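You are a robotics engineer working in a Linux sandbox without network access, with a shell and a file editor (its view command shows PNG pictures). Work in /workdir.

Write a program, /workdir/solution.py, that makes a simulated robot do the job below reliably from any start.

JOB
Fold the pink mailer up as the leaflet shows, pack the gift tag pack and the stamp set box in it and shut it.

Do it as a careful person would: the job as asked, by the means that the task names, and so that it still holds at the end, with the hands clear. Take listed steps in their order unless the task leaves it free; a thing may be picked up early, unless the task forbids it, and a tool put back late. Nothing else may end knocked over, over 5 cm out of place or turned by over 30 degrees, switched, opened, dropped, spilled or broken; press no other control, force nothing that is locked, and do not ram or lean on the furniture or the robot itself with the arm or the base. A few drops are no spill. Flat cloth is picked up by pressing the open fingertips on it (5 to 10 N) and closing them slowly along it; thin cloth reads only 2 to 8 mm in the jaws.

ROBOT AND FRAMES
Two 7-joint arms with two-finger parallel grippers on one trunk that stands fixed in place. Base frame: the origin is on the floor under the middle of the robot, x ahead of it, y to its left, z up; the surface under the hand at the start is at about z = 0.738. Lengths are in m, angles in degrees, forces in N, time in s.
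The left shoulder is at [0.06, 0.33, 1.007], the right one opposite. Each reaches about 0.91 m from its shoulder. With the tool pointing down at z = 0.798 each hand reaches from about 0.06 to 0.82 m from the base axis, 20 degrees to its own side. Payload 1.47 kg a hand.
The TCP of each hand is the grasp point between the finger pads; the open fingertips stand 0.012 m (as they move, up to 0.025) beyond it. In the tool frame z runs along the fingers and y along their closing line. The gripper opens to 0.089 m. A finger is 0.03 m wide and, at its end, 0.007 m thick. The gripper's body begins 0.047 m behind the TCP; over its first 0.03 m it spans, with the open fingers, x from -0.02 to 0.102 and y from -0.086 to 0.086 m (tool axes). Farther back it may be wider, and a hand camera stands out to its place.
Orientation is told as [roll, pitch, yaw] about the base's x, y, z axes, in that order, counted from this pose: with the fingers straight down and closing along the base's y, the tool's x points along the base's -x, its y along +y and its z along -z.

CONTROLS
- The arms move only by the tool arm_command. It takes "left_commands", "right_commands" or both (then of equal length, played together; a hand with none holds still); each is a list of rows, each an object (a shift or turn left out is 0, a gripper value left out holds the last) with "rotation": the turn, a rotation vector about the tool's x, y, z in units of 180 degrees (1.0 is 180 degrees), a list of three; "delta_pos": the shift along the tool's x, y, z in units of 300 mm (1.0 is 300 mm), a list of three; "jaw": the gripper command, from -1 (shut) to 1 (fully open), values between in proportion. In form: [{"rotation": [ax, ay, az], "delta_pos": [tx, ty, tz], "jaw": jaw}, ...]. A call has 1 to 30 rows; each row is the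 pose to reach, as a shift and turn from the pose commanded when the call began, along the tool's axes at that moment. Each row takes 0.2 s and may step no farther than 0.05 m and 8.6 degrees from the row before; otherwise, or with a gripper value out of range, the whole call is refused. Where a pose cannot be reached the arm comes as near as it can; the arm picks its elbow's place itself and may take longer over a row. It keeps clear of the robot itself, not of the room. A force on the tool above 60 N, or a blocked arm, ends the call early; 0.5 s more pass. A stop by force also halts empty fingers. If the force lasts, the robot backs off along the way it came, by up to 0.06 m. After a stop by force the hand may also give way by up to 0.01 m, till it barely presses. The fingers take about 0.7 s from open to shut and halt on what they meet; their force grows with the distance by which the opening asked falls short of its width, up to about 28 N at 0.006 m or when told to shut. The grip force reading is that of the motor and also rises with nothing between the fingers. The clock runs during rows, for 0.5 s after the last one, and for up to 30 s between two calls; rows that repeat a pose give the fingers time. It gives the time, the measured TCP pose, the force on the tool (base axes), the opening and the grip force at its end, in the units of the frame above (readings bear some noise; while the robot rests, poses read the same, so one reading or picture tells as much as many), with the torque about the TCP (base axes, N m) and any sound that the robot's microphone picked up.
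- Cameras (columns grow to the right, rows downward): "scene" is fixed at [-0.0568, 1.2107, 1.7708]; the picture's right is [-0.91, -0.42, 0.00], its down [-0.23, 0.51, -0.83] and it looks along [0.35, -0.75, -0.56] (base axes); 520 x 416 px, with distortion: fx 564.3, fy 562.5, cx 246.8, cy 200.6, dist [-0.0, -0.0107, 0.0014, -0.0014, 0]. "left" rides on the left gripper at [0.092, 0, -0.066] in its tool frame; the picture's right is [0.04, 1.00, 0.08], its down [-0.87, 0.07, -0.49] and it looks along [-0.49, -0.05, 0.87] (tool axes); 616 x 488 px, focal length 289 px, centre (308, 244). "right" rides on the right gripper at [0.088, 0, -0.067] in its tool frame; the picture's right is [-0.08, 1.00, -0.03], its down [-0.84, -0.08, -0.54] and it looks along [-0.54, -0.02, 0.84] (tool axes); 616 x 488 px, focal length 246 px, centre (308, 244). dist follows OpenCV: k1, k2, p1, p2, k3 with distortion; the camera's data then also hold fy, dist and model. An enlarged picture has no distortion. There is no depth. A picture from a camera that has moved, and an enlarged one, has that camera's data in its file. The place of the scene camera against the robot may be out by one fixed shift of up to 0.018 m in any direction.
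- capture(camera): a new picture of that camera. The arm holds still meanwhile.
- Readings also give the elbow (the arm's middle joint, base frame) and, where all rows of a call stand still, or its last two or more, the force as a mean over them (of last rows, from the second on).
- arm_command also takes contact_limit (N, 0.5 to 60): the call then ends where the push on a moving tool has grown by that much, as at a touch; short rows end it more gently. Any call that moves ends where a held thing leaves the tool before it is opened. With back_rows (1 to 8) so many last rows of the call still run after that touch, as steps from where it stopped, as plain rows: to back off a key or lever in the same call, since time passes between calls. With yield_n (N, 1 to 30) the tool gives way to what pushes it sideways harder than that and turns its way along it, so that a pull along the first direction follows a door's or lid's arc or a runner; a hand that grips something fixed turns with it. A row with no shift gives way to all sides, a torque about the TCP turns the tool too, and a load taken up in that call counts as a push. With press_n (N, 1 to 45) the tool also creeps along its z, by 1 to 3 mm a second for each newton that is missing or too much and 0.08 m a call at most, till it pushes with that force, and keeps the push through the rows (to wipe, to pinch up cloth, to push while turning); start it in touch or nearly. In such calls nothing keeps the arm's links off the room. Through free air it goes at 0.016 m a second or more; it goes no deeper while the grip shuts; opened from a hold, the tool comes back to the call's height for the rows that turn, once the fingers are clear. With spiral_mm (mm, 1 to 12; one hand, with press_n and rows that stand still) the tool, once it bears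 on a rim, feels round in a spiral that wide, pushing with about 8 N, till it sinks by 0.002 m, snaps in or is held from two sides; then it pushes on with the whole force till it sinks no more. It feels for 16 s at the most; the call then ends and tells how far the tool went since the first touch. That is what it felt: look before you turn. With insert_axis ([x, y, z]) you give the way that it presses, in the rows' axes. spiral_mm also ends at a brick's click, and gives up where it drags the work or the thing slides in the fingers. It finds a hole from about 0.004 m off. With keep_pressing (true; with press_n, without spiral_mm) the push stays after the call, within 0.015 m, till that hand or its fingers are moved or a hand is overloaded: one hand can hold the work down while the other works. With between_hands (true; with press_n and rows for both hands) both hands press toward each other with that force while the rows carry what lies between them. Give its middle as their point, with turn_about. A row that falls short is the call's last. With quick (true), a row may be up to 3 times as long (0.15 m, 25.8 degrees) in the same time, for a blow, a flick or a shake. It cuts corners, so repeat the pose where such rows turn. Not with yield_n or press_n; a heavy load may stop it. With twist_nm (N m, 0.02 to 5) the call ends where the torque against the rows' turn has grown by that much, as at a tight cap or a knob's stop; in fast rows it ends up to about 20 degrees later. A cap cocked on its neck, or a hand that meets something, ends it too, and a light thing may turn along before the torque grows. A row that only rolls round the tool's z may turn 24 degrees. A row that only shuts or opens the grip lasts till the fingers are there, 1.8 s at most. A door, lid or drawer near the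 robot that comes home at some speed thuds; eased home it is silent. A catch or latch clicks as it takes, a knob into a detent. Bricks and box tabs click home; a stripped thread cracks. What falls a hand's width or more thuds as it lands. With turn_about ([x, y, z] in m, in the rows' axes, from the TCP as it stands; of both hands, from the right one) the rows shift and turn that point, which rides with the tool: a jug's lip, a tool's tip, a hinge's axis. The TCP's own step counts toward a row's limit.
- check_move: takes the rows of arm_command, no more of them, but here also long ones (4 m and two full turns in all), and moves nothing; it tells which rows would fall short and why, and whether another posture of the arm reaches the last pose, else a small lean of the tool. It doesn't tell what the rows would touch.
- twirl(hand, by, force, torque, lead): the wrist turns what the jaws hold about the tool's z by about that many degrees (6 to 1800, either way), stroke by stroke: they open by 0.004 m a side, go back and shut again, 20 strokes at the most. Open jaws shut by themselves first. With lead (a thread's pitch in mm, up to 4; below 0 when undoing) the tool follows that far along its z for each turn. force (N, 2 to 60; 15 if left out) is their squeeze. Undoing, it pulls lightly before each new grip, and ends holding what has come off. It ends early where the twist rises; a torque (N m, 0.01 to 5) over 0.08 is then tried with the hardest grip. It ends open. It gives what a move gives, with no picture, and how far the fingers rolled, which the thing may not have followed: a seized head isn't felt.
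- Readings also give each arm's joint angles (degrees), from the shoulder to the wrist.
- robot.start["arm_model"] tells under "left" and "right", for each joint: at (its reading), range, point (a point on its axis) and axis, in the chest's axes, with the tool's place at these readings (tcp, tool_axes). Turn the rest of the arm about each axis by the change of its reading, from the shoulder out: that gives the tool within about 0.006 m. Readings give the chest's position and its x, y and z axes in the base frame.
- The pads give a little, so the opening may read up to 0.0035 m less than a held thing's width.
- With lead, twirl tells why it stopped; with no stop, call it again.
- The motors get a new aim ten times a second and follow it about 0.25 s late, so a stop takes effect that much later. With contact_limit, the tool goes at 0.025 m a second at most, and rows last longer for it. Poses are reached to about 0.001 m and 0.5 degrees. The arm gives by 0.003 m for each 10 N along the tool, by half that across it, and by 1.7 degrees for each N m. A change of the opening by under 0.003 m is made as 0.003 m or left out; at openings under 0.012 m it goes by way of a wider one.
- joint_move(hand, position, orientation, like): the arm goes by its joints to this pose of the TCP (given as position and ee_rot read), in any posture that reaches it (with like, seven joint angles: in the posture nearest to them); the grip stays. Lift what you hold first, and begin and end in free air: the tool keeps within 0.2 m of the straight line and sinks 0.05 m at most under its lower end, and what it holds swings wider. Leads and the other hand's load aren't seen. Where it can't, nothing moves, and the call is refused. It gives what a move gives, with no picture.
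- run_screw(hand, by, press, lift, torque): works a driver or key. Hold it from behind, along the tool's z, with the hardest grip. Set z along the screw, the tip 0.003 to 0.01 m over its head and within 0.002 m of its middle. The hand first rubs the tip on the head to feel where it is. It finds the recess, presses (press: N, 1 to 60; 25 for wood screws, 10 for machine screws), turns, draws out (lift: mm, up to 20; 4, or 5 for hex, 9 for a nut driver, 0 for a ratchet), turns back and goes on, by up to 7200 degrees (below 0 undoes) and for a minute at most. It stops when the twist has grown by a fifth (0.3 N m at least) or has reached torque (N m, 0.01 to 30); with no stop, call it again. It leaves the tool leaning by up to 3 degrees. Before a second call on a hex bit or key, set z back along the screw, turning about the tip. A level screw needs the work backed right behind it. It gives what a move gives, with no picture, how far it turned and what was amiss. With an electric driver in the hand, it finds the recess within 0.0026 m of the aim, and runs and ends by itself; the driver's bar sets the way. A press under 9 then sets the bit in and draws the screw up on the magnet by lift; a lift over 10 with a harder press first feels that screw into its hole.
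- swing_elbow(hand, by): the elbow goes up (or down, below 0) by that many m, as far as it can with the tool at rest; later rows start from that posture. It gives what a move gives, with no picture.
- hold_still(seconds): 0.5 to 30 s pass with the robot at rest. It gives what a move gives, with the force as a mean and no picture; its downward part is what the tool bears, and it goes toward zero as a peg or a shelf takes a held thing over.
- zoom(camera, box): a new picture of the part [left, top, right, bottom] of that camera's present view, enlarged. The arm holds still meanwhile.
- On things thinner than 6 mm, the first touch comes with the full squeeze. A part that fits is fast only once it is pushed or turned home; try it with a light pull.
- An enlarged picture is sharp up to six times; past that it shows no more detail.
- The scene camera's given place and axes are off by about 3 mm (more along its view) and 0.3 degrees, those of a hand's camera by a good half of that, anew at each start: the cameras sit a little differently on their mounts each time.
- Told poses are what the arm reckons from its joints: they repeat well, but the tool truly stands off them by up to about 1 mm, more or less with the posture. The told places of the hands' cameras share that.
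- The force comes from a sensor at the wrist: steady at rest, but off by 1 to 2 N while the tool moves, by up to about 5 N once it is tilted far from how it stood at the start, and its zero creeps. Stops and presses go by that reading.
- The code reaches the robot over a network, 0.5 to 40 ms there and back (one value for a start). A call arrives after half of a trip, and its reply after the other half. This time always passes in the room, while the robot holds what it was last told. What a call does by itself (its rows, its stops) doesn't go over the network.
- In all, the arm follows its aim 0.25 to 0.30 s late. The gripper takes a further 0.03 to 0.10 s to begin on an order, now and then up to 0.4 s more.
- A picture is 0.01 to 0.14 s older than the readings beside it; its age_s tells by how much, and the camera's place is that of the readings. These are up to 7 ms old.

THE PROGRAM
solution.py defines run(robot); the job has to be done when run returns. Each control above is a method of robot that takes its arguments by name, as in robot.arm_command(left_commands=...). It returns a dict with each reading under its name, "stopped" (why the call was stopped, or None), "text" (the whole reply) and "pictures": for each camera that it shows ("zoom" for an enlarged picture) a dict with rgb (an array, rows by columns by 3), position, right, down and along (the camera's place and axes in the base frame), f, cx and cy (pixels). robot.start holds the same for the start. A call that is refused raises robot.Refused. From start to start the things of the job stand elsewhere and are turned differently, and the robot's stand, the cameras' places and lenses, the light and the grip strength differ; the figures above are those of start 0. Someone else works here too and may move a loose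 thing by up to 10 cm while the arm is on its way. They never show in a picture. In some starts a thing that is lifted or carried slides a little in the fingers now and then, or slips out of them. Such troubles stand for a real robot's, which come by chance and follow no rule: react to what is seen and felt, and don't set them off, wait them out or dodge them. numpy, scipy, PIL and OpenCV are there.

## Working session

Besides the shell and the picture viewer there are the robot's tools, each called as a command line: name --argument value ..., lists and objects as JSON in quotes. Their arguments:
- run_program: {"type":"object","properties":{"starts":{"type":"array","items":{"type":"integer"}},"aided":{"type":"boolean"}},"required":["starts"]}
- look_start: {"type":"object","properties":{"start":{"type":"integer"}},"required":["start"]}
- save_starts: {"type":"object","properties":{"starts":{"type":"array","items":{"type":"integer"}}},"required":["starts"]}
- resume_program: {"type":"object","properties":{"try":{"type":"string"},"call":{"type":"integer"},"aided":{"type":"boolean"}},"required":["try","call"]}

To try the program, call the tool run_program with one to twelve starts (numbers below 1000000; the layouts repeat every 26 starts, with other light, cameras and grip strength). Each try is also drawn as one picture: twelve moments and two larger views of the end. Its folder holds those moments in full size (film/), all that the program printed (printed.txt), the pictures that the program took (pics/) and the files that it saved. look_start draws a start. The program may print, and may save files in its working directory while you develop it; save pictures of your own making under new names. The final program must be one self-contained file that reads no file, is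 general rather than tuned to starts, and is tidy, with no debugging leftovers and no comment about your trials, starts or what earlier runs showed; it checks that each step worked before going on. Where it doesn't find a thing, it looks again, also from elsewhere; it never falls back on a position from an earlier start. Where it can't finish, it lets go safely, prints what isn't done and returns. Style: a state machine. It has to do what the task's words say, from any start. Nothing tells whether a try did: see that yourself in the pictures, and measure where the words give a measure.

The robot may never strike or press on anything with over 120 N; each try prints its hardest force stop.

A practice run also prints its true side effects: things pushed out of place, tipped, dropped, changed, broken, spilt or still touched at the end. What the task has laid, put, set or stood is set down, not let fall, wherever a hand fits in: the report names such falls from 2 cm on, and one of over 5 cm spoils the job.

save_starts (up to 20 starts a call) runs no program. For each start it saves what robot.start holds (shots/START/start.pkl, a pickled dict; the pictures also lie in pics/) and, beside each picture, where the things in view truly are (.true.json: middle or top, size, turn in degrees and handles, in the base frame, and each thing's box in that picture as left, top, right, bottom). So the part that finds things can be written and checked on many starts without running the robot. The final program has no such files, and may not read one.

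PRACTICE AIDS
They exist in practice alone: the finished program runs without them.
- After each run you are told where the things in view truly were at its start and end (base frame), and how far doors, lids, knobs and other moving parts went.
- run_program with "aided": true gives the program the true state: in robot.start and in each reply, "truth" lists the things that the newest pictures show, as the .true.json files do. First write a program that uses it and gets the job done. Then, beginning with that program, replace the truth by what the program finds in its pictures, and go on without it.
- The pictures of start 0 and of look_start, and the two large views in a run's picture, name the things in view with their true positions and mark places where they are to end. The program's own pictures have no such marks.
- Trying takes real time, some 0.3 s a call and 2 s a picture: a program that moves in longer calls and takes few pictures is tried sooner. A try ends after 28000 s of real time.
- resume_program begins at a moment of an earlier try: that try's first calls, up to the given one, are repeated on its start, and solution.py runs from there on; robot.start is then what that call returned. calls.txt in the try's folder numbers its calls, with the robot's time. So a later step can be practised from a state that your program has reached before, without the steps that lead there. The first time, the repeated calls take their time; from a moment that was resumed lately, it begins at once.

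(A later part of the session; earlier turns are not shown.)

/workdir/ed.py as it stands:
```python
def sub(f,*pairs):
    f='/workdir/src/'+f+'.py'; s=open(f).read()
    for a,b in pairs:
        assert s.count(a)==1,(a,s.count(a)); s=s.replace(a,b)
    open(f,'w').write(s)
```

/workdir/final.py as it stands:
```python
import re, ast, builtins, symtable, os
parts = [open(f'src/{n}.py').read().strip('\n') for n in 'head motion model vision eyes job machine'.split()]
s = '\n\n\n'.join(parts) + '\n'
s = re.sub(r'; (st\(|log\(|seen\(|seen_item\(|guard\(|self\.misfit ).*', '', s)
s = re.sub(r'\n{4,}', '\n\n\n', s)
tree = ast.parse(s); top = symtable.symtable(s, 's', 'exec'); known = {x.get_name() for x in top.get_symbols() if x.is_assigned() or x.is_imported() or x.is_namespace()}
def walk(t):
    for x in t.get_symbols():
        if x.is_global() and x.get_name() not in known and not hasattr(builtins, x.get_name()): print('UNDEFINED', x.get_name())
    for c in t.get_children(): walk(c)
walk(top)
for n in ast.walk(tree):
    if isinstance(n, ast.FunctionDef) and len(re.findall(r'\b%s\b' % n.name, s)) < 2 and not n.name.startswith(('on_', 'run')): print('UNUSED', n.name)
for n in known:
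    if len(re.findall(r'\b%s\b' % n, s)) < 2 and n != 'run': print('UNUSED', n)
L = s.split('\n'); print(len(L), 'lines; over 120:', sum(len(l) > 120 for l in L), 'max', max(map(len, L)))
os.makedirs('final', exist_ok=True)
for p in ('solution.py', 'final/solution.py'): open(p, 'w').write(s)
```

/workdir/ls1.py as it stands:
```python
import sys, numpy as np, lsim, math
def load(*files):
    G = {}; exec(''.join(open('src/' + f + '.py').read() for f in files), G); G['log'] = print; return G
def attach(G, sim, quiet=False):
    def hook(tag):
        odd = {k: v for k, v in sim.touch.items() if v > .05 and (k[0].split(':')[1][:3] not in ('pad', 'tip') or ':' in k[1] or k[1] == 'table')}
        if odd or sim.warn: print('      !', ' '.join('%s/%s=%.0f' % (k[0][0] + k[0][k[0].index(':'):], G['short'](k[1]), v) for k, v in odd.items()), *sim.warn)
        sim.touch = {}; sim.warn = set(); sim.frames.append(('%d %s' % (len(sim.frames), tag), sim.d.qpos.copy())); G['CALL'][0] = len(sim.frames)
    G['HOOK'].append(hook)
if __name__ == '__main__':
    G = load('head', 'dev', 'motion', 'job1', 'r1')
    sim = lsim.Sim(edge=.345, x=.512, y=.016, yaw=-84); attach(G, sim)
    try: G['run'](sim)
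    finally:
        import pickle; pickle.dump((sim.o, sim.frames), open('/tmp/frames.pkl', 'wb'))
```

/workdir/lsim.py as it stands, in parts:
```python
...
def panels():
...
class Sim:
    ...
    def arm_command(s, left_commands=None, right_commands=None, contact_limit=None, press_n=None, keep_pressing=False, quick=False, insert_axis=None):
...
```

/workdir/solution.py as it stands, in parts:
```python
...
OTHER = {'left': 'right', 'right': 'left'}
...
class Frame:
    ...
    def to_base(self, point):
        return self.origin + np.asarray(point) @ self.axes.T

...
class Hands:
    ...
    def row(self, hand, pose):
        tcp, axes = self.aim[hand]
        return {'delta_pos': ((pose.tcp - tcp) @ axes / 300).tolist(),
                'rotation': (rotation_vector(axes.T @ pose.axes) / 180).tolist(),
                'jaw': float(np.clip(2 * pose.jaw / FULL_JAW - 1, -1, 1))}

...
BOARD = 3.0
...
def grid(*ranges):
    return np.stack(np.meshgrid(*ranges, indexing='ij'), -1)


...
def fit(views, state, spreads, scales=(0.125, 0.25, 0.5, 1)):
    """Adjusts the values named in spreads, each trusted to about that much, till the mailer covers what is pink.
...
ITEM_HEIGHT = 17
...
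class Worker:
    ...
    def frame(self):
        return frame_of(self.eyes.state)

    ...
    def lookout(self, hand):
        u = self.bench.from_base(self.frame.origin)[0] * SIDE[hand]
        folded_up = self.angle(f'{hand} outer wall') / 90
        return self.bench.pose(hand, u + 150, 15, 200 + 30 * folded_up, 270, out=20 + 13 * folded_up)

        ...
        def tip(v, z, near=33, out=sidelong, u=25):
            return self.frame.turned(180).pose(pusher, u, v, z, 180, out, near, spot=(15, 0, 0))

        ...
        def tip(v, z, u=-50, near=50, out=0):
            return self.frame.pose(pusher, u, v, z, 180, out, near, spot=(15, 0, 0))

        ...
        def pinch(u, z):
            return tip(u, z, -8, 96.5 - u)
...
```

resume_program --try "054_start28" --call 305 --aided true

```text
start 28: the program ran to its end; ended at 503 s after 36 calls; force stops 0; side effects: none; picture: runs/062_start28/film.png
truly, at the start (base frame, m): pink mailer middle [0.619, -0.13, 0.746], turned 112.0 degrees; gift tag pack middle [0.545, 0.209, 0.752], turned 163.0 degrees; pink mailer inside top [0.616, -0.131, 0.747], turned 112.0 degrees; stamp set box middle [0.476, -0.396, 0.753], turned -103.0 degrees; pink mailer left lid wing middle [0.502, -0.285, 0.746], turned to 0.0 degrees (shut 90.0, open 0.0); pink mailer tuck flap middle [0.391, -0.223, 0.746], turned to -0.0 degrees (shut 90.0, open 0.0); pink mailer lid middle [0.464, -0.193, 0.746], turned to -0.0 degrees (shut 90.0, open 0.0); pink mailer left back ear middle [0.584, -0.262, 0.746], turned to 0.0 degrees (shut 90.0, open 0.0); pink mailer back wall middle [0.541, -0.162, 0.746], turned to -0.0 degrees (shut 90.0, open 0.0); pink mailer right lid wing middle [0.426, -0.101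, 0.746], turned to 0.0 degrees (shut 90.0, open 0.0); pink mailer right inner wall middle [0.549, 0.043, 0.746], turned to 0.0 degrees (shut 90.0, open 0.0); pink mailer left outer wall middle [0.664, -0.24, 0.746], turned to -0.0 degrees (shut 90.0, open 0.0); pink mailer right wall top middle [0.561, 0.012, 0.746], turned to 0.0 degrees (shut 90.0, open 0.0); pink mailer left wall top middle [0.677, -0.271, 0.746], turned to 0.0 degrees (shut 90.0, open 0.0); pink mailer right back ear middle [0.501, -0.061, 0.746], turned to 0.0 degrees (shut 90.0, open 0.0); pink mailer right outer wall middle [0.574, -0.019, 0.746], turned to -0.0 degrees (shut 90.0, open 0.0)
truly, at the end (base frame, m): pink mailer right wall top middle [0.506, -0.041, 0.807], turned to 81.5 degrees (shut 90.0, open 0.0); pink mailer left wall top middle [0.473, -0.208, 0.807], turned to 84.7 degrees (shut 90.0, open 0.0); pink mailer right lid wing middle [0.503, -0.05, 0.782], turned to 93.3 degrees (shut 90.0, open 0.0); pink mailer right outer wall middle [0.507, -0.038, 0.777], turned to 89.6 degrees (shut 90.0, open 0.0); pink mailer right inner wall middle [0.506, -0.045, 0.778], turned to 97.8 degrees (shut 90.0, open 0.0); pink mailer left lid wing middle [0.473, -0.198, 0.782], turned to 93.7 degrees (shut 90.0, open 0.0); pink mailer left outer wall middle [0.472, -0.211, 0.777], turned to 89.6 degrees (shut 90.0, open 0.0); pink mailer left inner wall middle [0.473, -0.204, 0.777], turned to 94.6 degrees (shut 90.0, open 0.0); pink mailer lid middle [0.489, -0.124, 0.805], turned to 91.5 degrees (shut 90.0, open 0.0); pink mailer front wall middle [0.543, -0.135, 0.776], turned to 89.5 degrees (shut 90.0, open 0.0); pink mailer back wall middle [0.437, -0.114, 0.776], turned to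 90.9 degrees (shut 90.0, open 0.0); glue bottle middle [0.673, 0.374, 0.832], turned -141.0 degrees
truly, parts that move: pink mailer left lid wing turns from 90 (shut) to 0 (open) degrees: 0 at the start, 0 to 93.7 on the way, 93.7 at the end; pink mailer tuck flap turns from 90 (shut) to 0 (open) degrees: -0 at the start, -0 to 121.2 on the way, 88.1 at the end; pink mailer lid turns from 90 (shut) to 0 (open) degrees: -0 at the start, -2.6 to 91.5 on the way, 91.5 at the end; pink mailer left back ear turns from 90 (shut) to 0 (open) degrees: 0 at the start, 0 to 0 on the way, 0 at the end; pink mailer back wall turns from 90 (shut) to 0 (open) degrees: -0 at the start, -0 to 91.3 on the way, 90.9 at the end; pink mailer right lid wing turns from 90 (shut) to 0 (open) degrees: 0 at the start, 0 to 163.1 on the way, 93.3 at the end; pink mailer right inner wall turns from 90 (shut) to 0 (open) degrees: 0 at the start, 0 to 98.7 on the way, 97.8 at the end; pink mailer left outer wall turns from 90 (shut) to 0 (open) degrees: -0 at the start, -0 to 89.6 on the way, 89.6 at the end
The mailer is folded, packed and shut.
```

```bash
cd /workdir && sed -n '/RESUMED/,$p' runs/062_start28/log.txt
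```

```text
=== RESUMED
#305 441s behind M(486 -125 746) -12 t0
#307 457s caged R:F(-1 -1 4)e(-0 1 1) M(486 -125 746) -12 t0 lid=12 tf=106
#308 459s half R:F(-0 1 2)e(0 0 -1) M(484 -125 746) -11 t0 lid=44
#309 460s over L:F(-0 -1 1)e(-1 1 -0) R:F(0 1 2)e(1 0 -1) M(483 -125 746) -11 t0 lid=57 tf=98
#310 461s entered R:F(0 1 2)e(-0 -1 0) M(484 -124 746) -11 t0 lid=66 tf=93
#311 463s in R:F(-1 -1 3)e(-1 -2 1) M(486 -125 746) -11 t0 lid=71 tf=68
#312 464s down R:F(-1 -1 6)e(0 1 2) M(487 -125 746) -11 t0 lid=84 tf=57
#313 466s up R:F(-0 -0 6)e(-0 1 3) R:w29.6 M(488 -126 746) -11 t0 fw=91 lid=66 tf=96
#316 469s pressed 67 R:F(2 1 10)e(0 0 0) M(483 -125 746) -11 t0 lid=87 tf=44
  #322 see lid=50/50 tf=48/48
#325 481s behind M(483 -125 746) -11 t0 lid=50 tf=48
#327 485s caged L:F(-1 -2 0)e(-1 0 1) R:F(1 3 2)e(2 2 2) M(481 -125 747) -11 t1 lid=56 tf=94
#328 486s half L:F(-2 -4 1)e(-1 -1 0) R:F(1 5 9)e(0 4 6) M(481 -124 746) -11 t0 lid=61 tf=104
#329 488s over L:F(-1 -3 0)e(-1 -0 0) R:F(3 3 14)e(-0 4 8) M(481 -124 746) -11 t0
#330 489s entered L:F(-0 -3 1)e(-1 -0 1) R:F(-0 3 5)e(-0 1 2) M(481 -124 747) -11 t1 lid=67 tf=114
#331 493s in R:F(-0 -1 2)e(-1 -2 -1) M(489 -124 746) -11 t0 lid=73 tf=102
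#332 494s down R:F(-1 -1 4)e(-0 0 1) M(490 -124 746) -11 t0 lid=85 tf=94
#333 495s up M(490 -124 746) -11 t0
#335 497s pressed 61 R:F(1 0 5)e(0 0 0) M(490 -124 746) -11 t0 fw=90 lid=92 tf=88
  #341 see lid=90/92 tf=90/88
DONE
ARM l u399 z343 j3 46 j4 150 j5 129 j7 145
ARM r u350 z456 j3 43 j4 163 j5 106 j7 155
real time 95
```

```bash
cd /workdir && python3 - <<'E'
from ed import sub
sub('motion',("""        self.reply = self.robot.arm_command(**{f'{hand}_commands': [self.row(hand, goal)] * 3 for hand, goal in goals.items()})""",
"""        rows = {f'{hand}_commands': [self.row(hand, goal)] * 3 for hand, goal in goals.items()}
        self.reply = self.robot.arm_command(**rows)"""))
sub('model',("""    return {name: (parent, np.array([(u, v, BOARD / 2) for u, v in outline])) for name, (parent, outline) in panels.items()}""",
"""    return {name: (parent, np.array([(u, v, BOARD / 2) for u, v in outline]))
            for name, (parent, outline) in panels.items()}"""))
sub('vision',("""            cv2.fillConvexPoly(canvas, np.array([face[i - 1], face[i], back[i], back[i - 1]]), 0 if cut else 255, shift=4)""",
"""            edge = np.array([face[i - 1], face[i], back[i], back[i - 1]])
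            cv2.fillConvexPoly(canvas, edge, 0 if cut else 255, shift=4)"""))
sub('eyes',("""        return self.frame.to_base(grid([-0.5, 0.5], [-0.5, 0.5], [0, 1]).reshape(-1, 3) * [self.width, self.length, ITEM_HEIGHT])""",
"""        cube = grid([-0.5, 0.5], [-0.5, 0.5], [0, 1]).reshape(-1, 3)
        return self.frame.to_base(cube * [self.width, self.length, ITEM_HEIGHT])"""),
("""self.cameras[hand], self.hands) for hand in hands]""","""self.cameras[hand], self.hands)
                for hand in hands]"""),
("""            state = fit(views, state, {**spreads, **dict.fromkeys(self.loose, 6)}, (0.25, 0.5, 1) if self.loose else (1,))""",
"""            spreads.update(dict.fromkeys(self.loose, 6))
            state = fit(views, state, spreads, (0.25, 0.5, 1) if self.loose else (1,))"""))
sub('job',("""self.frame.heading + turn * share) for share in np.linspace(0, 1, 5)]""","""self.frame.heading + turn * share)
                  for share in np.linspace(0, 1, 5)]"""),
("""tip(-128, 70)], holder: [self""","""tip(-128, 70)],
                           holder: [self"""),
("""TURN_DEPTH, 0]), part) for part in""","""TURN_DEPTH, 0]), part)
                  for part in"""),
("""The push begins under the tuck flap.  It draws in only once the lid is steep, or the lid's crease would give.""",
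 """Pushes from under the tuck flap, and draws in only once the lid is steep, or the lid's crease would give."""),
("""np.interp(angle, [30, 65, 100, 130], [33, 50, 50, 26]), np.interp(angle, [70, 115], [sidelong, 0]))""",
"""np.interp(angle, [30, 65, 100, 130], [33, 50, 50, 26]),
                       np.interp(angle, [70, 115], [sidelong, 0]))"""),
("""OTHER[hand]: [self.lookout(OTHER[hand])] * 3}, holding=True)""","""OTHER[hand]: [self.lookout(OTHER[hand])] * 3},
                        holding=True)"""),
("""tip(48, 27, -3, 45), pinch(55.5, 19), pinch(61, 15), stride=8)""","""tip(48, 27, -3, 45),
                    pinch(55.5, 19), pinch(61, 15), stride=8)"""))
E
python3 final.py; awk 'length>120{print NR": "$0}' solution.py; python3 -m py_compile solution.py && diff final/solution_057.py solution.py | grep -c '^[<>]'
```

```text
UNDEFINED z
UNDEFINED jaw
UNDEFINED near
1375 lines; over 120: 0 max 120
74
```

run_program --starts '[13,14,15,16,17,18]'

```text
start 13: the program ran to its end; ended at 436 s after 290 calls; force stops 0; side effects: none; picture: runs/063_start13/film.png
truly, at the start (base frame, m): pink mailer middle [0.565, -0.077, 0.733], turned -82.0 degrees; gift tag pack middle [0.64, 0.216, 0.739], turned -145.0 degrees; pink mailer inside top [0.569, -0.077, 0.734], turned -82.0 degrees; stamp set box middle [0.526, -0.403, 0.74], turned -167.0 degrees; pink mailer right front ear middle [0.498, -0.196, 0.733], turned to -0.0 degrees (shut 90.0, open 0.0); pink mailer right inner wall middle [0.59, -0.262, 0.733], turned to 0.0 degrees (shut 90.0, open 0.0); pink mailer right wall top middle [0.586, -0.229, 0.733], turned to 0.0 degrees (shut 90.0, open 0.0); pink mailer right outer wall middle [0.581, -0.195, 0.733], turned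 to -0.0 degrees (shut 90.0, open 0.0); pink mailer right back ear middle [0.662, -0.174, 0.733], turned to 0.0 degrees (shut 90.0, open 0.0); pink mailer front wall middle [0.482, -0.088, 0.733], turned to 0.0 degrees (shut 90.0, open 0.0); pink mailer back wall middle [0.649, -0.066, 0.733], turned to -0.0 degrees (shut 90.0, open 0.0); pink mailer right lid wing middle [0.745, -0.153, 0.733], turned to 0.0 degrees (shut 90.0, open 0.0); pink mailer left front ear middle [0.468, 0.019, 0.733], turned to -0.0 degrees (shut 90.0, open 0.0); pink mailer lid middle [0.731, -0.055, 0.733], turned to -0.0 degrees (shut 90.0, open 0.0); pink mailer left outer wall middle [0.549, 0.041, 0.733], turned to -0.0 degrees (shut 90.0, open 0.0); pink mailer left back ear middle [0.633, 0.042, 0.733], turned to 0.0 degrees (shut 90.0, open 0.0)
truly, at the end (base frame, m): pink mailer right wall top middle [0.543, 0.029, 0.794], turned to 90.7 degrees (shut 90.0, open 0.0); pink mailer left wall top middle [0.52, -0.14, 0.794], turned to 89.9 degrees (shut 90.0, open 0.0); pink mailer right lid wing middle [0.541, 0.02, 0.769], turned to 93.4 degrees (shut 90.0, open 0.0); pink mailer left lid wing middle [0.52, -0.13, 0.769], turned to 93.1 degrees (shut 90.0, open 0.0); pink mailer right outer wall middle [0.543, 0.032, 0.763], turned to 89.5 degrees (shut 90.0, open 0.0); pink mailer left outer wall middle [0.52, -0.143, 0.763], turned to 89.5 degrees (shut 90.0, open 0.0); pink mailer right inner wall middle [0.542, 0.025, 0.764], turned to 88.6 degrees (shut 90.0, open 0.0); pink mailer left inner wall middle [0.521, -0.136, 0.764], turned to 89.4 degrees (shut 90.0, open 0.0); pink mailer lid middle [0.531, -0.055, 0.791], turned to 91.3 degrees (shut 90.0, open 0.0); pink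 mailer front wall middle [0.585, -0.063, 0.763], turned to 89.2 degrees (shut 90.0, open 0.0); pink mailer back wall middle [0.479, -0.048, 0.763], turned to 91.2 degrees (shut 90.0, open 0.0)
truly, parts that move: pink mailer right front ear turns from 90 (shut) to 0 (open) degrees: -0 at the start, -30.2 to 152.6 on the way, 89.5 at the end; pink mailer right inner wall turns from 90 (shut) to 0 (open) degrees: 0 at the start, 0 to 106.5 on the way, 88.6 at the end; pink mailer right wall top turns from 90 (shut) to 0 (open) degrees: 0 at the start, -0.4 to 99.2 on the way, 90.7 at the end; pink mailer right outer wall turns from 90 (shut) to 0 (open) degrees: -0 at the start, -0 to 90.4 on the way, 89.5 at the end; pink mailer right back ear turns from 90 (shut) to 0 (open) degrees: 0 at the start, -27.1 to 145.6 on the way, 89.5 at the end; pink mailer front wall turns from 90 (shut) to 0 (open) degrees: 0 at the start, 0 to 147.6 on the way, 89.2 at the end; pink mailer back wall turns from 90 (shut) to 0 (open) degrees: -0 at the start, -0 to 147.6 on the way, 91.2 at the end; pink mailer right lid wing turns from 90 (shut) to 0 (open) degrees: 0 at the start, 0 to 163 on the way, 93.4 at the end
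The mailer is folded, packed and shut.

start 14: the program ran to its end; ended at 441 s after 287 calls; force stops 0; side effects: none; picture: runs/063_start14/film.png
truly, at the start (base frame, m): pink mailer middle [0.605, 0.183, 0.743], turned -138.0 degrees; gift tag pack middle [0.537, 0.512, 0.75], turned 53.0 degrees; pink mailer inside top [0.608, 0.18, 0.745], turned -138.0 degrees; stamp set box middle [0.606, -0.103, 0.75], turned 178.0 degrees; pink mailer right inner wall middle [0.467, 0.059, 0.743], turned to 0.0 degrees (shut 90.0, open 0.0); pink mailer right wall top middle [0.492, 0.081, 0.743], turned to 0.0 degrees (shut 90.0, open 0.0); pink mailer right outer wall middle [0.517, 0.104, 0.743], turned to -0.0 degrees (shut 90.0, open 0.0); pink mailer right back ear middle [0.58, 0.049, 0.743], turned to 0.0 degrees (shut 90.0, open 0.0); pink mailer left front ear middle [0.631, 0.318, 0.743], turned to -0.0 degrees (shut 90.0, open 0.0); pink mailer front wall middle [0.549, 0.246, 0.743], turned to 0.0 degrees (shut 90.0, open 0.0); pink mailer right front ear middle [0.469, 0.173, 0.743], turned to -0.0 degrees (shut 90.0, open 0.0); pink mailer right lid wing middle [0.643, -0.008, 0.743], turned to 0.0 degrees (shut 90.0, open 0.0); pink mailer back wall middle [0.662, 0.12, 0.743], turned to -0.0 degrees (shut 90.0, open 0.0); pink mailer left outer wall middle [0.694, 0.263, 0.743], turned to -0.0 degrees (shut 90.0, open 0.0); pink mailer left wall top middle [0.719, 0.285, 0.743], turned to 0.0 degrees (shut 90.0, open 0.0); pink mailer lid middle [0.717, 0.059, 0.743], turned to -0.0 degrees (shut 90.0, open 0.0)
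truly, at the end (base frame, m): pink mailer middle [0.508, 0.132, 0.743], turned 98.0 degrees; pink mailer left wall top middle [0.52, 0.048, 0.804], turned to 91.3 degrees (shut 90.0, open 0.0); pink mailer right wall top middle [0.495, 0.217, 0.804], turned to 89.7 degrees (shut 90.0, open 0.0); pink mailer left lid wing middle [0.518, 0.057, 0.78], turned to 93.6 degrees (shut 90.0, open 0.0); pink mailer left outer wall middle [0.52, 0.045, 0.774], turned to 89.6 degrees (shut 90.0, open 0.0); pink mailer right lid wing middle [0.496, 0.207, 0.78], turned to 93.2 degrees (shut 90.0, open 0.0); pink mailer right outer wall middle [0.495, 0.22, 0.774], turned to 89.5 degrees (shut 90.0, open 0.0); pink mailer left inner wall middle [0.519, 0.052, 0.774], turned to 88.1 degrees (shut 90.0, open 0.0); pink mailer right inner wall middle [0.496, 0.213, 0.774], turned to 89.6 degrees (shut 90.0, open 0.0); pink mailer lid middle [0.507, 0.132, 0.802], turned to 91.3 degrees (shut 90.0, open 0.0); pink mailer front wall middle [0.561, 0.14, 0.773], turned to 89.2 degrees (shut 90.0, open 0.0); pink mailer back wall middle [0.455, 0.125, 0.774], turned to 91.2 degrees (shut 90.0, open 0.0)
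truly, parts that move: pink mailer right inner wall turns from 90 (shut) to 0 (open) degrees: 0 at the start, 0 to 106.3 on the way, 89.6 at the end; pink mailer right wall top turns from 90 (shut) to 0 (open) degrees: 0 at the start, 0 to 90.8 on the way, 89.7 at the end; pink mailer right outer wall turns from 90 (shut) to 0 (open) degrees: -0 at the start, -0 to 90.4 on the way, 89.5 at the end; pink mailer right back ear turns from 90 (shut) to 0 (open) degrees: 0 at the start, -23.1 to 145.2 on the way, 89.5 at the end; pink mailer left front ear turns from 90 (shut) to 0 (open) degrees: -0 at the start, -42.8 to 151.5 on the way, 89.5 at the end; pink mailer front wall turns from 90 (shut) to 0 (open) degrees: 0 at the start, 0 to 150.5 on the way, 89.2 at the end; pink mailer right front ear turns from 90 (shut) to 0 (open) degrees: -0 at the start, -42.8 to 150.3 on the way, 89.5 at the end; pink mailer right lid wing turns from 90 (shut) to 0 (open) degrees: 0 at the start, 0 to 163.2 on the way, 93.2 at the end
The mailer is folded, packed and shut.

start 15: the program ran to its end; ended at 413 s after 278 calls; force stops 0; side effects: none; picture: runs/063_start15/film.png
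truly, at the start (base frame, m): pink mailer middle [0.587, 0.094, 0.732], turned -73.0 degrees; gift tag pack middle [0.689, -0.17, 0.74], turned 49.0 degrees; pink mailer inside top [0.591, 0.095, 0.734], turned -73.0 degrees; stamp set box middle [0.581, 0.454, 0.74], turned 68.0 degrees; pink mailer right front ear middle [0.539, -0.034, 0.732], turned to -0.0 degrees (shut 90.0, open 0.0); pink mailer left front ear middle [0.476, 0.174, 0.732], turned to -0.0 degrees (shut 90.0, open 0.0); pink mailer left inner wall middle [0.533, 0.272, 0.732], turned to 0.0 degrees (shut 90.0, open 0.0); pink mailer front wall middle [0.506, 0.07, 0.732], turned to 0.0 degrees (shut 90.0, open 0.0); pink mailer right wall top middle [0.631, -0.052, 0.732], turned to 0.0 degrees (shut 90.0, open 0.0); pink mailer right inner wall middle [0.641, -0.084, 0.732], turned to 0.0 degrees (shut 90.0, open 0.0); pink mailer left wall top middle [0.543, 0.24, 0.732], turned to 0.0 degrees (shut 90.0, open 0.0); pink mailer right outer wall middle [0.622, -0.02, 0.732], turned to -0.0 degrees (shut 90.0, open 0.0); pink mailer left outer wall middle [0.552, 0.208, 0.732], turned to -0.0 degrees (shut 90.0, open 0.0); pink mailer left back ear middle [0.635, 0.222, 0.732], turned to 0.0 degrees (shut 90.0, open 0.0); pink mailer right back ear middle [0.698, 0.014, 0.732], turned to 0.0 degrees (shut 90.0, open 0.0); pen pot middle [0.398, 0.591, 0.783], turned -39.0 degrees
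truly, at the end (base frame, m): pink mailer left wall top middle [0.536, -0.001, 0.794], turned to 87.6 degrees (shut 90.0, open 0.0); pink mailer right wall top middle [0.503, 0.166, 0.793], turned to 90.8 degrees (shut 90.0, open 0.0); pink mailer left lid wing middle [0.533, 0.009, 0.769], turned to 95.2 degrees (shut 90.0, open 0.0); pink mailer left outer wall middle [0.537, -0.004, 0.763], turned to 89.5 degrees (shut 90.0, open 0.0); pink mailer right lid wing middle [0.504, 0.157, 0.769], turned to 92.3 degrees (shut 90.0, open 0.0); pink mailer left inner wall middle [0.535, 0.003, 0.764], turned to 91.7 degrees (shut 90.0, open 0.0); pink mailer right outer wall middle [0.502, 0.169, 0.763], turned to 89.5 degrees (shut 90.0, open 0.0); pink mailer right inner wall middle [0.504, 0.162, 0.763], turned to 88.5 degrees (shut 90.0, open 0.0); pink mailer lid middle [0.519, 0.083, 0.791], turned to 91.3 degrees (shut 90.0, open 0.0); pink mailer front wall middle [0.573, 0.093, 0.763], turned to 89.2 degrees (shut 90.0, open 0.0); pink mailer back wall middle [0.467, 0.072, 0.763], turned to 91.2 degrees (shut 90.0, open 0.0); pen pot middle [0.398, 0.591, 0.783], turned -39.0 degrees; water mister middle [0.719, 0.588, 0.843], turned 126.0 degrees
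truly, parts that move: pink mailer right front ear turns from 90 (shut) to 0 (open) degrees: -0 at the start, -27.9 to 152.1 on the way, 89.5 at the end; pink mailer left front ear turns from 90 (shut) to 0 (open) degrees: -0 at the start, -27.9 to 151.5 on the way, 89.5 at the end; pink mailer left inner wall turns from 90 (shut) to 0 (open) degrees: 0 at the start, 0 to 108.6 on the way, 91.7 at the end; pink mailer front wall turns from 90 (shut) to 0 (open) degrees: 0 at the start, 0 to 146.8 on the way, 89.2 at the end; pink mailer right wall top turns from 90 (shut) to 0 (open) degrees: 0 at the start, 0 to 91.9 on the way, 90.8 at the end; pink mailer right inner wall turns from 90 (shut) to 0 (open) degrees: 0 at the start, 0 to 106.5 on the way, 88.5 at the end; pink mailer left wall top turns from 90 (shut) to 0 (open) degrees: 0 at the start, -0.4 to 98.6 on the way, 87.6 at the end; pink mailer right outer wall turns from 90 (shut) to 0 (open) degrees: -0 at the start, -0 to 90.4 on the way, 89.5 at the end
The mailer is folded, packed and shut.

start 16: the program ran to its end; ended at 40 s after 52 calls; force stops 0; side effects: none; picture: runs/063_start16/film.png
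truly, at the start (base frame, m): pink mailer middle [0.512, 0.082, 0.748], turned 171.0 degrees; gift tag pack middle [0.53, 0.362, 0.756], turned 51.0 degrees; pink mailer inside top [0.512, 0.078, 0.749], turned 171.0 degrees; stamp set box middle [0.521, -0.248, 0.755], turned -133.0 degrees; pink mailer lid middle [0.487, -0.083, 0.748], turned to -0.0 degrees (shut 90.0, open 0.0); pink mailer tuck flap middle [0.475, -0.162, 0.748], turned to -0.0 degrees (shut 90.0, open 0.0); pink mailer right lid wing middle [0.388, -0.069, 0.748], turned to 0.0 degrees (shut 90.0, open 0.0); pink mailer back wall middle [0.499, -0.001, 0.748], turned to -0.0 degrees (shut 90.0, open 0.0); pink mailer left lid wing middle [0.585, -0.099, 0.748], turned to 0.0 degrees (shut 90.0, open 0.0); pink mailer right back ear middle [0.392, 0.017, 0.748], turned to 0.0 degrees (shut 90.0, open 0.0); pink mailer left back ear middle [0.607, -0.016, 0.748], turned to 0.0 degrees (shut 90.0, open 0.0); pink mailer right outer wall middle [0.394, 0.1, 0.748], turned to -0.0 degrees (shut 90.0, open 0.0); pink mailer right front ear middle [0.417, 0.181, 0.748], turned to -0.0 degrees (shut 90.0, open 0.0); pink mailer right wall top middle [0.361, 0.105, 0.748], turned to -0.0 degrees (shut 90.0, open 0.0); pink mailer left outer wall middle [0.63, 0.064, 0.748], turned to -0.0 degrees (shut 90.0, open 0.0); pink mailer right inner wall middle [0.328, 0.11, 0.748], turned to -0.0 degrees (shut 90.0, open 0.0)
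truly, at the end (base frame, m): pink mailer middle [0.512, 0.082, 0.748], turned 171.0 degrees; gift tag pack middle [0.53, 0.362, 0.756], turned 51.0 degrees; pink mailer inside top [0.512, 0.078, 0.749], turned 171.0 degrees; stamp set box middle [0.521, -0.248, 0.755], turned -133.0 degrees; pink mailer tuck flap middle [0.475, -0.162, 0.748], turned to -0.0 degrees (shut 90.0, open 0.0); pink mailer front wall middle [0.525, 0.165, 0.748], turned to 0.0 degrees (shut 90.0, open 0.0); pink mailer right front ear middle [0.417, 0.181, 0.748], turned to -0.0 degrees (shut 90.0, open 0.0); pink mailer lid middle [0.487, -0.083, 0.748], turned to -0.0 degrees (shut 90.0, open 0.0); pink mailer left lid wing middle [0.585, -0.099, 0.748], turned to 0.0 degrees (shut 90.0, open 0.0); pink mailer right outer wall middle [0.394, 0.1, 0.748], turned to -0.0 degrees (shut 90.0, open 0.0); pink mailer left front ear middle [0.632, 0.148, 0.748], turned to -0.0 degrees (shut 90.0, open 0.0); pink mailer right wall top middle [0.361, 0.105, 0.748], turned to -0.0 degrees (shut 90.0, open 0.0); pink mailer right lid wing middle [0.388, -0.069, 0.748], turned to 0.0 degrees (shut 90.0, open 0.0); pink mailer right inner wall middle [0.328, 0.11, 0.748], turned to -0.0 degrees (shut 90.0, open 0.0); pink mailer left outer wall middle [0.63, 0.064, 0.748], turned to -0.0 degrees (shut 90.0, open 0.0); pink mailer back wall middle [0.499, -0.001, 0.748], turned to -0.0 degrees (shut 90.0, open 0.0)
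truly, parts that move: pink mailer lid turns from 90 (shut) to 0 (open) degrees: -0 at the start, -0 to -0 on the way, -0 at the end; pink mailer tuck flap turns from 90 (shut) to 0 (open) degrees: -0 at the start, -0 to -0 on the way, -0 at the end; pink mailer right lid wing turns from 90 (shut) to 0 (open) degrees: 0 at the start, 0 to 0 on the way, 0 at the end; pink mailer back wall turns from 90 (shut) to 0 (open) degrees: -0 at the start, -0 to -0 on the way, -0 at the end; pink mailer left lid wing turns from 90 (shut) to 0 (open) degrees: 0 at the start, 0 to 0 on the way, 0 at the end; pink mailer right back ear turns from 90 (shut) to 0 (open) degrees: 0 at the start, 0 to 0 on the way, 0 at the end; pink mailer left back ear turns from 90 (shut) to 0 (open) degrees: 0 at the start, 0 to 0 on the way, 0 at the end; pink mailer right outer wall turns from 90 (shut) to 0 (open) degrees: -0 at the start, -0 to -0 on the way, -0 at the end
While laying it at the table's edge: the hands cannot reach round the blank
While laying it at the table's edge: the hands cannot reach round the blank
While laying it at the table's edge: the hands cannot reach round the blank
While laying it at the table's edge: the hands cannot reach round the blank
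While laying it at the table's edge: the hands cannot reach round the blank
While laying it at the table's edge: the hands cannot reach round the blank
Not done: laying it at the table's edge, folding the front wall, folding the back wall, folding the ears in, rolling the side walls, packing the items, folding the tuck flap and the wings, shutting the lid

start 17: the program ran to its end; ended at 476 s after 315 calls; force stops 0; side effects: none; picture: runs/063_start17/film.png
truly, at the start (base frame, m): pink mailer middle [0.59, 0.117, 0.746], turned -159.0 degrees; gift tag pack middle [0.55, 0.389, 0.753], turned 60.0 degrees; pink mailer inside top [0.591, 0.113, 0.747], turned -159.0 degrees; stamp set box middle [0.598, -0.204, 0.753], turned -79.0 degrees; pink mailer right front ear middle [0.459, 0.156, 0.746], turned to -0.0 degrees (shut 90.0, open 0.0); pink mailer right lid wing middle [0.557, -0.076, 0.746], turned to 0.0 degrees (shut 90.0, open 0.0); pink mailer right back ear middle [0.518, 0.0, 0.746], turned to 0.0 degrees (shut 90.0, open 0.0); pink mailer front wall middle [0.56, 0.195, 0.746], turned to 0.0 degrees (shut 90.0, open 0.0); pink mailer right outer wall middle [0.479, 0.074, 0.746], turned to -0.0 degrees (shut 90.0, open 0.0); pink mailer right wall top middle [0.447, 0.062, 0.746], turned to 0.0 degrees (shut 90.0, open 0.0); pink mailer right inner wall middle [0.416, 0.05, 0.746], turned to 0.0 degrees (shut 90.0, open 0.0); pink mailer lid middle [0.649, -0.04, 0.746], turned to -0.0 degrees (shut 90.0, open 0.0); pink mailer tuck flap middle [0.677, -0.114, 0.746], turned to -0.0 degrees (shut 90.0, open 0.0); pink mailer back wall middle [0.62, 0.037, 0.746], turned to -0.0 degrees (shut 90.0, open 0.0);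 plastic cup middle [0.437, 0.518, 0.794], turned -15.0 degrees; pink mailer left front ear middle [0.662, 0.233, 0.746], turned to -0.0 degrees (shut 90.0, open 0.0)
truly, at the end (base frame, m): pink mailer left wall top middle [0.529, -0.035, 0.807], turned to 88.3 degrees (shut 90.0, open 0.0); pink mailer right wall top middle [0.49, 0.132, 0.807], turned to 91.0 degrees (shut 90.0, open 0.0); pink mailer left lid wing middle [0.526, -0.025, 0.782], turned to 93.5 degrees (shut 90.0, open 0.0); pink mailer left outer wall middle [0.53, -0.038, 0.777], turned to 89.5 degrees (shut 90.0, open 0.0); pink mailer right lid wing middle [0.492, 0.122, 0.782], turned to 94.2 degrees (shut 90.0, open 0.0); pink mailer left inner wall middle [0.528, -0.031, 0.777], turned to 91.0 degrees (shut 90.0, open 0.0); pink mailer right outer wall middle [0.49, 0.135, 0.777], turned to 89.6 degrees (shut 90.0, open 0.0); pink mailer right inner wall middle [0.491, 0.128, 0.777], turned to 88.3 degrees (shut 90.0, open 0.0); pink mailer lid middle [0.509, 0.048, 0.804], turned to 91.3 degrees (shut 90.0, open 0.0); pink mailer front wall middle [0.563, 0.061, 0.776], turned to 89.2 degrees (shut 90.0, open 0.0); pink mailer back wall middle [0.458, 0.036, 0.776], turned to 91.2 degrees (shut 90.0, open 0.0); plastic cup middle [0.437, 0.518, 0.794], turned -15.0 degrees
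truly, parts that move: pink mailer right front ear turns from 90 (shut) to 0 (open) degrees: -0 at the start, -33.5 to 151.3 on the way, 89.5 at the end; pink mailer right lid wing turns from 90 (shut) to 0 (open) degrees: 0 at the start, 0 to 164.8 on the way, 94.2 at the end; pink mailer right back ear turns from 90 (shut) to 0 (open) degrees: 0 at the start, -25 to 148.9 on the way, 89.5 at the end; pink mailer front wall turns from 90 (shut) to 0 (open) degrees: 0 at the start, 0 to 148.3 on the way, 89.2 at the end; pink mailer right outer wall turns from 90 (shut) to 0 (open) degrees: -0 at the start, -0 to 90.4 on the way, 89.6 at the end; pink mailer right wall top turns from 90 (shut) to 0 (open) degrees: 0 at the start, 0 to 94.9 on the way, 91 at the end; pink mailer right inner wall turns from 90 (shut) to 0 (open) degrees: 0 at the start, 0 to 107.5 on the way, 88.3 at the end; pink mailer lid turns from 90 (shut) to 0 (open) degrees: -0 at the start, -2.3 to 91.3 on the way, 91.3 at the end
While packing the items: a finger met something beside the stamp set box
The mailer is folded, packed and shut.

start 18: the program ran to its end; ended at 1187 s after 661 calls; force stops 0; side effects: none; picture: runs/063_start18/film.png
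truly, at the start (base frame, m): pink mailer middle [0.623, 0.039, 0.744], turned 172.0 degrees; gift tag pack middle [0.541, 0.344, 0.751], turned 83.0 degrees; pink mailer inside top [0.622, 0.035, 0.745], turned 172.0 degrees; stamp set box middle [0.57, -0.285, 0.751], turned -12.0 degrees; pink mailer right front ear middle [0.527, 0.136, 0.744], turned to -0.0 degrees (shut 90.0, open 0.0); pink mailer right inner wall middle [0.438, 0.065, 0.744], turned to 0.0 degrees (shut 90.0, open 0.0); pink mailer right wall top middle [0.471, 0.06, 0.744], turned to 0.0 degrees (shut 90.0, open 0.0); pink mailer right outer wall middle [0.505, 0.056, 0.744], turned to -0.0 degrees (shut 90.0, open 0.0); pink mailer front wall middle [0.635, 0.122, 0.744], turned to 0.0 degrees (shut 90.0, open 0.0); pink mailer right back ear middle [0.504, -0.028, 0.744], turned to 0.0 degrees (shut 90.0, open 0.0); pink mailer left front ear middle [0.742, 0.106, 0.744], turned to -0.0 degrees (shut 90.0, open 0.0); pink mailer back wall middle [0.611, -0.045, 0.744], turned to -0.0 degrees (shut 90.0, open 0.0)
truly, at the end (base frame, m): pink mailer middle [0.514, -0.026, 0.744], turned 102.0 degrees; gift tag pack middle [0.541, 0.344, 0.751], turned 83.0 degrees; pink mailer inside top [0.51, -0.027, 0.745], turned 102.0 degrees; stamp set box middle [0.567, -0.271, 0.751], turned -12.0 degrees; pink mailer left lid wing middle [0.463, -0.138, 0.856], turned to 1.4 degrees (shut 90.0, open 0.0); pink mailer tuck flap middle [0.43, -0.043, 0.934], turned to 0.9 degrees (shut 90.0, open 0.0); pink mailer right lid wing middle [0.422, 0.057, 0.856], turned to 0.0 degrees (shut 90.0, open 0.0); pink mailer left inner wall middle [0.534, -0.123, 0.81], turned to 73.7 degrees (shut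 90.0, open 0.0); pink mailer left wall top middle [0.539, -0.15, 0.795], turned to 32.3 degrees (shut 90.0, open 0.0); pink mailer lid middle [0.442, -0.041, 0.856], turned to 0.6 degrees (shut 90.0, open 0.0); pink mailer right front ear middle [0.528, 0.066, 0.774], turned to 85.0 degrees (shut 90.0, open 0.0); pink mailer front wall middle [0.569, -0.015, 0.774], turned to 87.0 degrees (shut 90.0, open 0.0); pink mailer right back ear middle [0.461, 0.054, 0.777], turned to 80.0 degrees (shut 90.0, open 0.0); pink mailer left front ear middle [0.562, -0.104, 0.774], turned to 87.1 degrees (shut 90.0, open 0.0); pink mailer left outer wall middle [0.536, -0.131, 0.768], turned to 51.9 degrees (shut 90.0, open 0.0); pink mailer left back ear middle [0.497, -0.121, 0.777], turned to 79.4 degrees (shut 90.0, open 0.0)
truly, parts that move: pink mailer right front ear turns from 90 (shut) to 0 (open) degrees: -0 at the start, -27.9 to 153.7 on the way, 85 at the end; pink mailer right inner wall turns from 90 (shut) to 0 (open) degrees: 0 at the start, 0 to 0.4 on the way, 0.2 at the end; pink mailer right wall top turns from 90 (shut) to 0 (open) degrees: 0 at the start, -0.4 to 0.3 on the way, 0.2 at the end; pink mailer right outer wall turns from 90 (shut) to 0 (open) degrees: -0 at the start, -0 to 8.7 on the way, 0.5 at the end; pink mailer front wall turns from 90 (shut) to 0 (open) degrees: 0 at the start, 0 to 146.7 on the way, 87 at the end; pink mailer right back ear turns from 90 (shut) to 0 (open) degrees: 0 at the start, -16.8 to 145.8 on the way, 80 at the end; pink mailer left front ear turns from 90 (shut) to 0 (open) degrees: -0 at the start, -27.9 to 154.2 on the way, 87.1 at the end; pink mailer back wall turns from 90 (shut) to 0 (open) degrees: -0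 at the start, -0 to 143.9 on the way, 79.9 at the end
While rolling the side walls: the mailer has been moved
Not done: rolling the side walls, packing the items, folding the tuck flap and the wings, shutting the lid
```

```bash
cd /workdir; cp solution.py final/solution_063.py; cat /tmp/plan.py 2>/dev/null | head -60; ls runs/063_start16/pics | head -20; ls runs/063_start18/pics | wc -l
```

```text
import sys; sys.path.insert(0,'/workdir')
from ls1 import *
G = load('head', 'dev', 'motion', 'model', 'vision', 'eyes', 'fake', 'job'); globals().update(G)
import collections
for dist in (295, 370, 455):
  for eh, lat in ((0,0),(16,150),(16,-150),(0,150)):
    res = []
    for h in range(0, 360, 8):
        J = Job.__new__(Job); J.shoulder = {'left': np.array([60,330.]), 'right': np.array([60,-330.])}
        J.edge = Frame(Frame([0,0,0],eh).to_base([lat,dist,0]), eh)
        class E: pass
        J.eyes = E(); put = lambda f: setattr(J.eyes, 'state', dict(x=f.origin[0], y=f.origin[1], z=0, heading=wrap(f.heading)))
        put(about_hub(J.edge.to_base([1,235,0]), h)); J.slide = lambda fr, a, b: put(Frame(fr[-1].origin + [1,1,0], fr[-1].heading))
        try:
            for n in range(9):
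                if J.lined_up(): break
                J.line_up()
        except Trouble: n = 'X'
        res.append(str(n))
    print(dist, eh, lat, ''.join(res))
000_left.json
000_left.png
000_right.json
000_right.png
000_scene.json
000_scene.png
003_left.json
003_left.png
004_right.json
004_right.png
007_left.json
007_left.png
008_right.json
008_right.png
010_left.json
010_left.png
011_right.json
011_right.png
014_left.json
014_left.png
160
```

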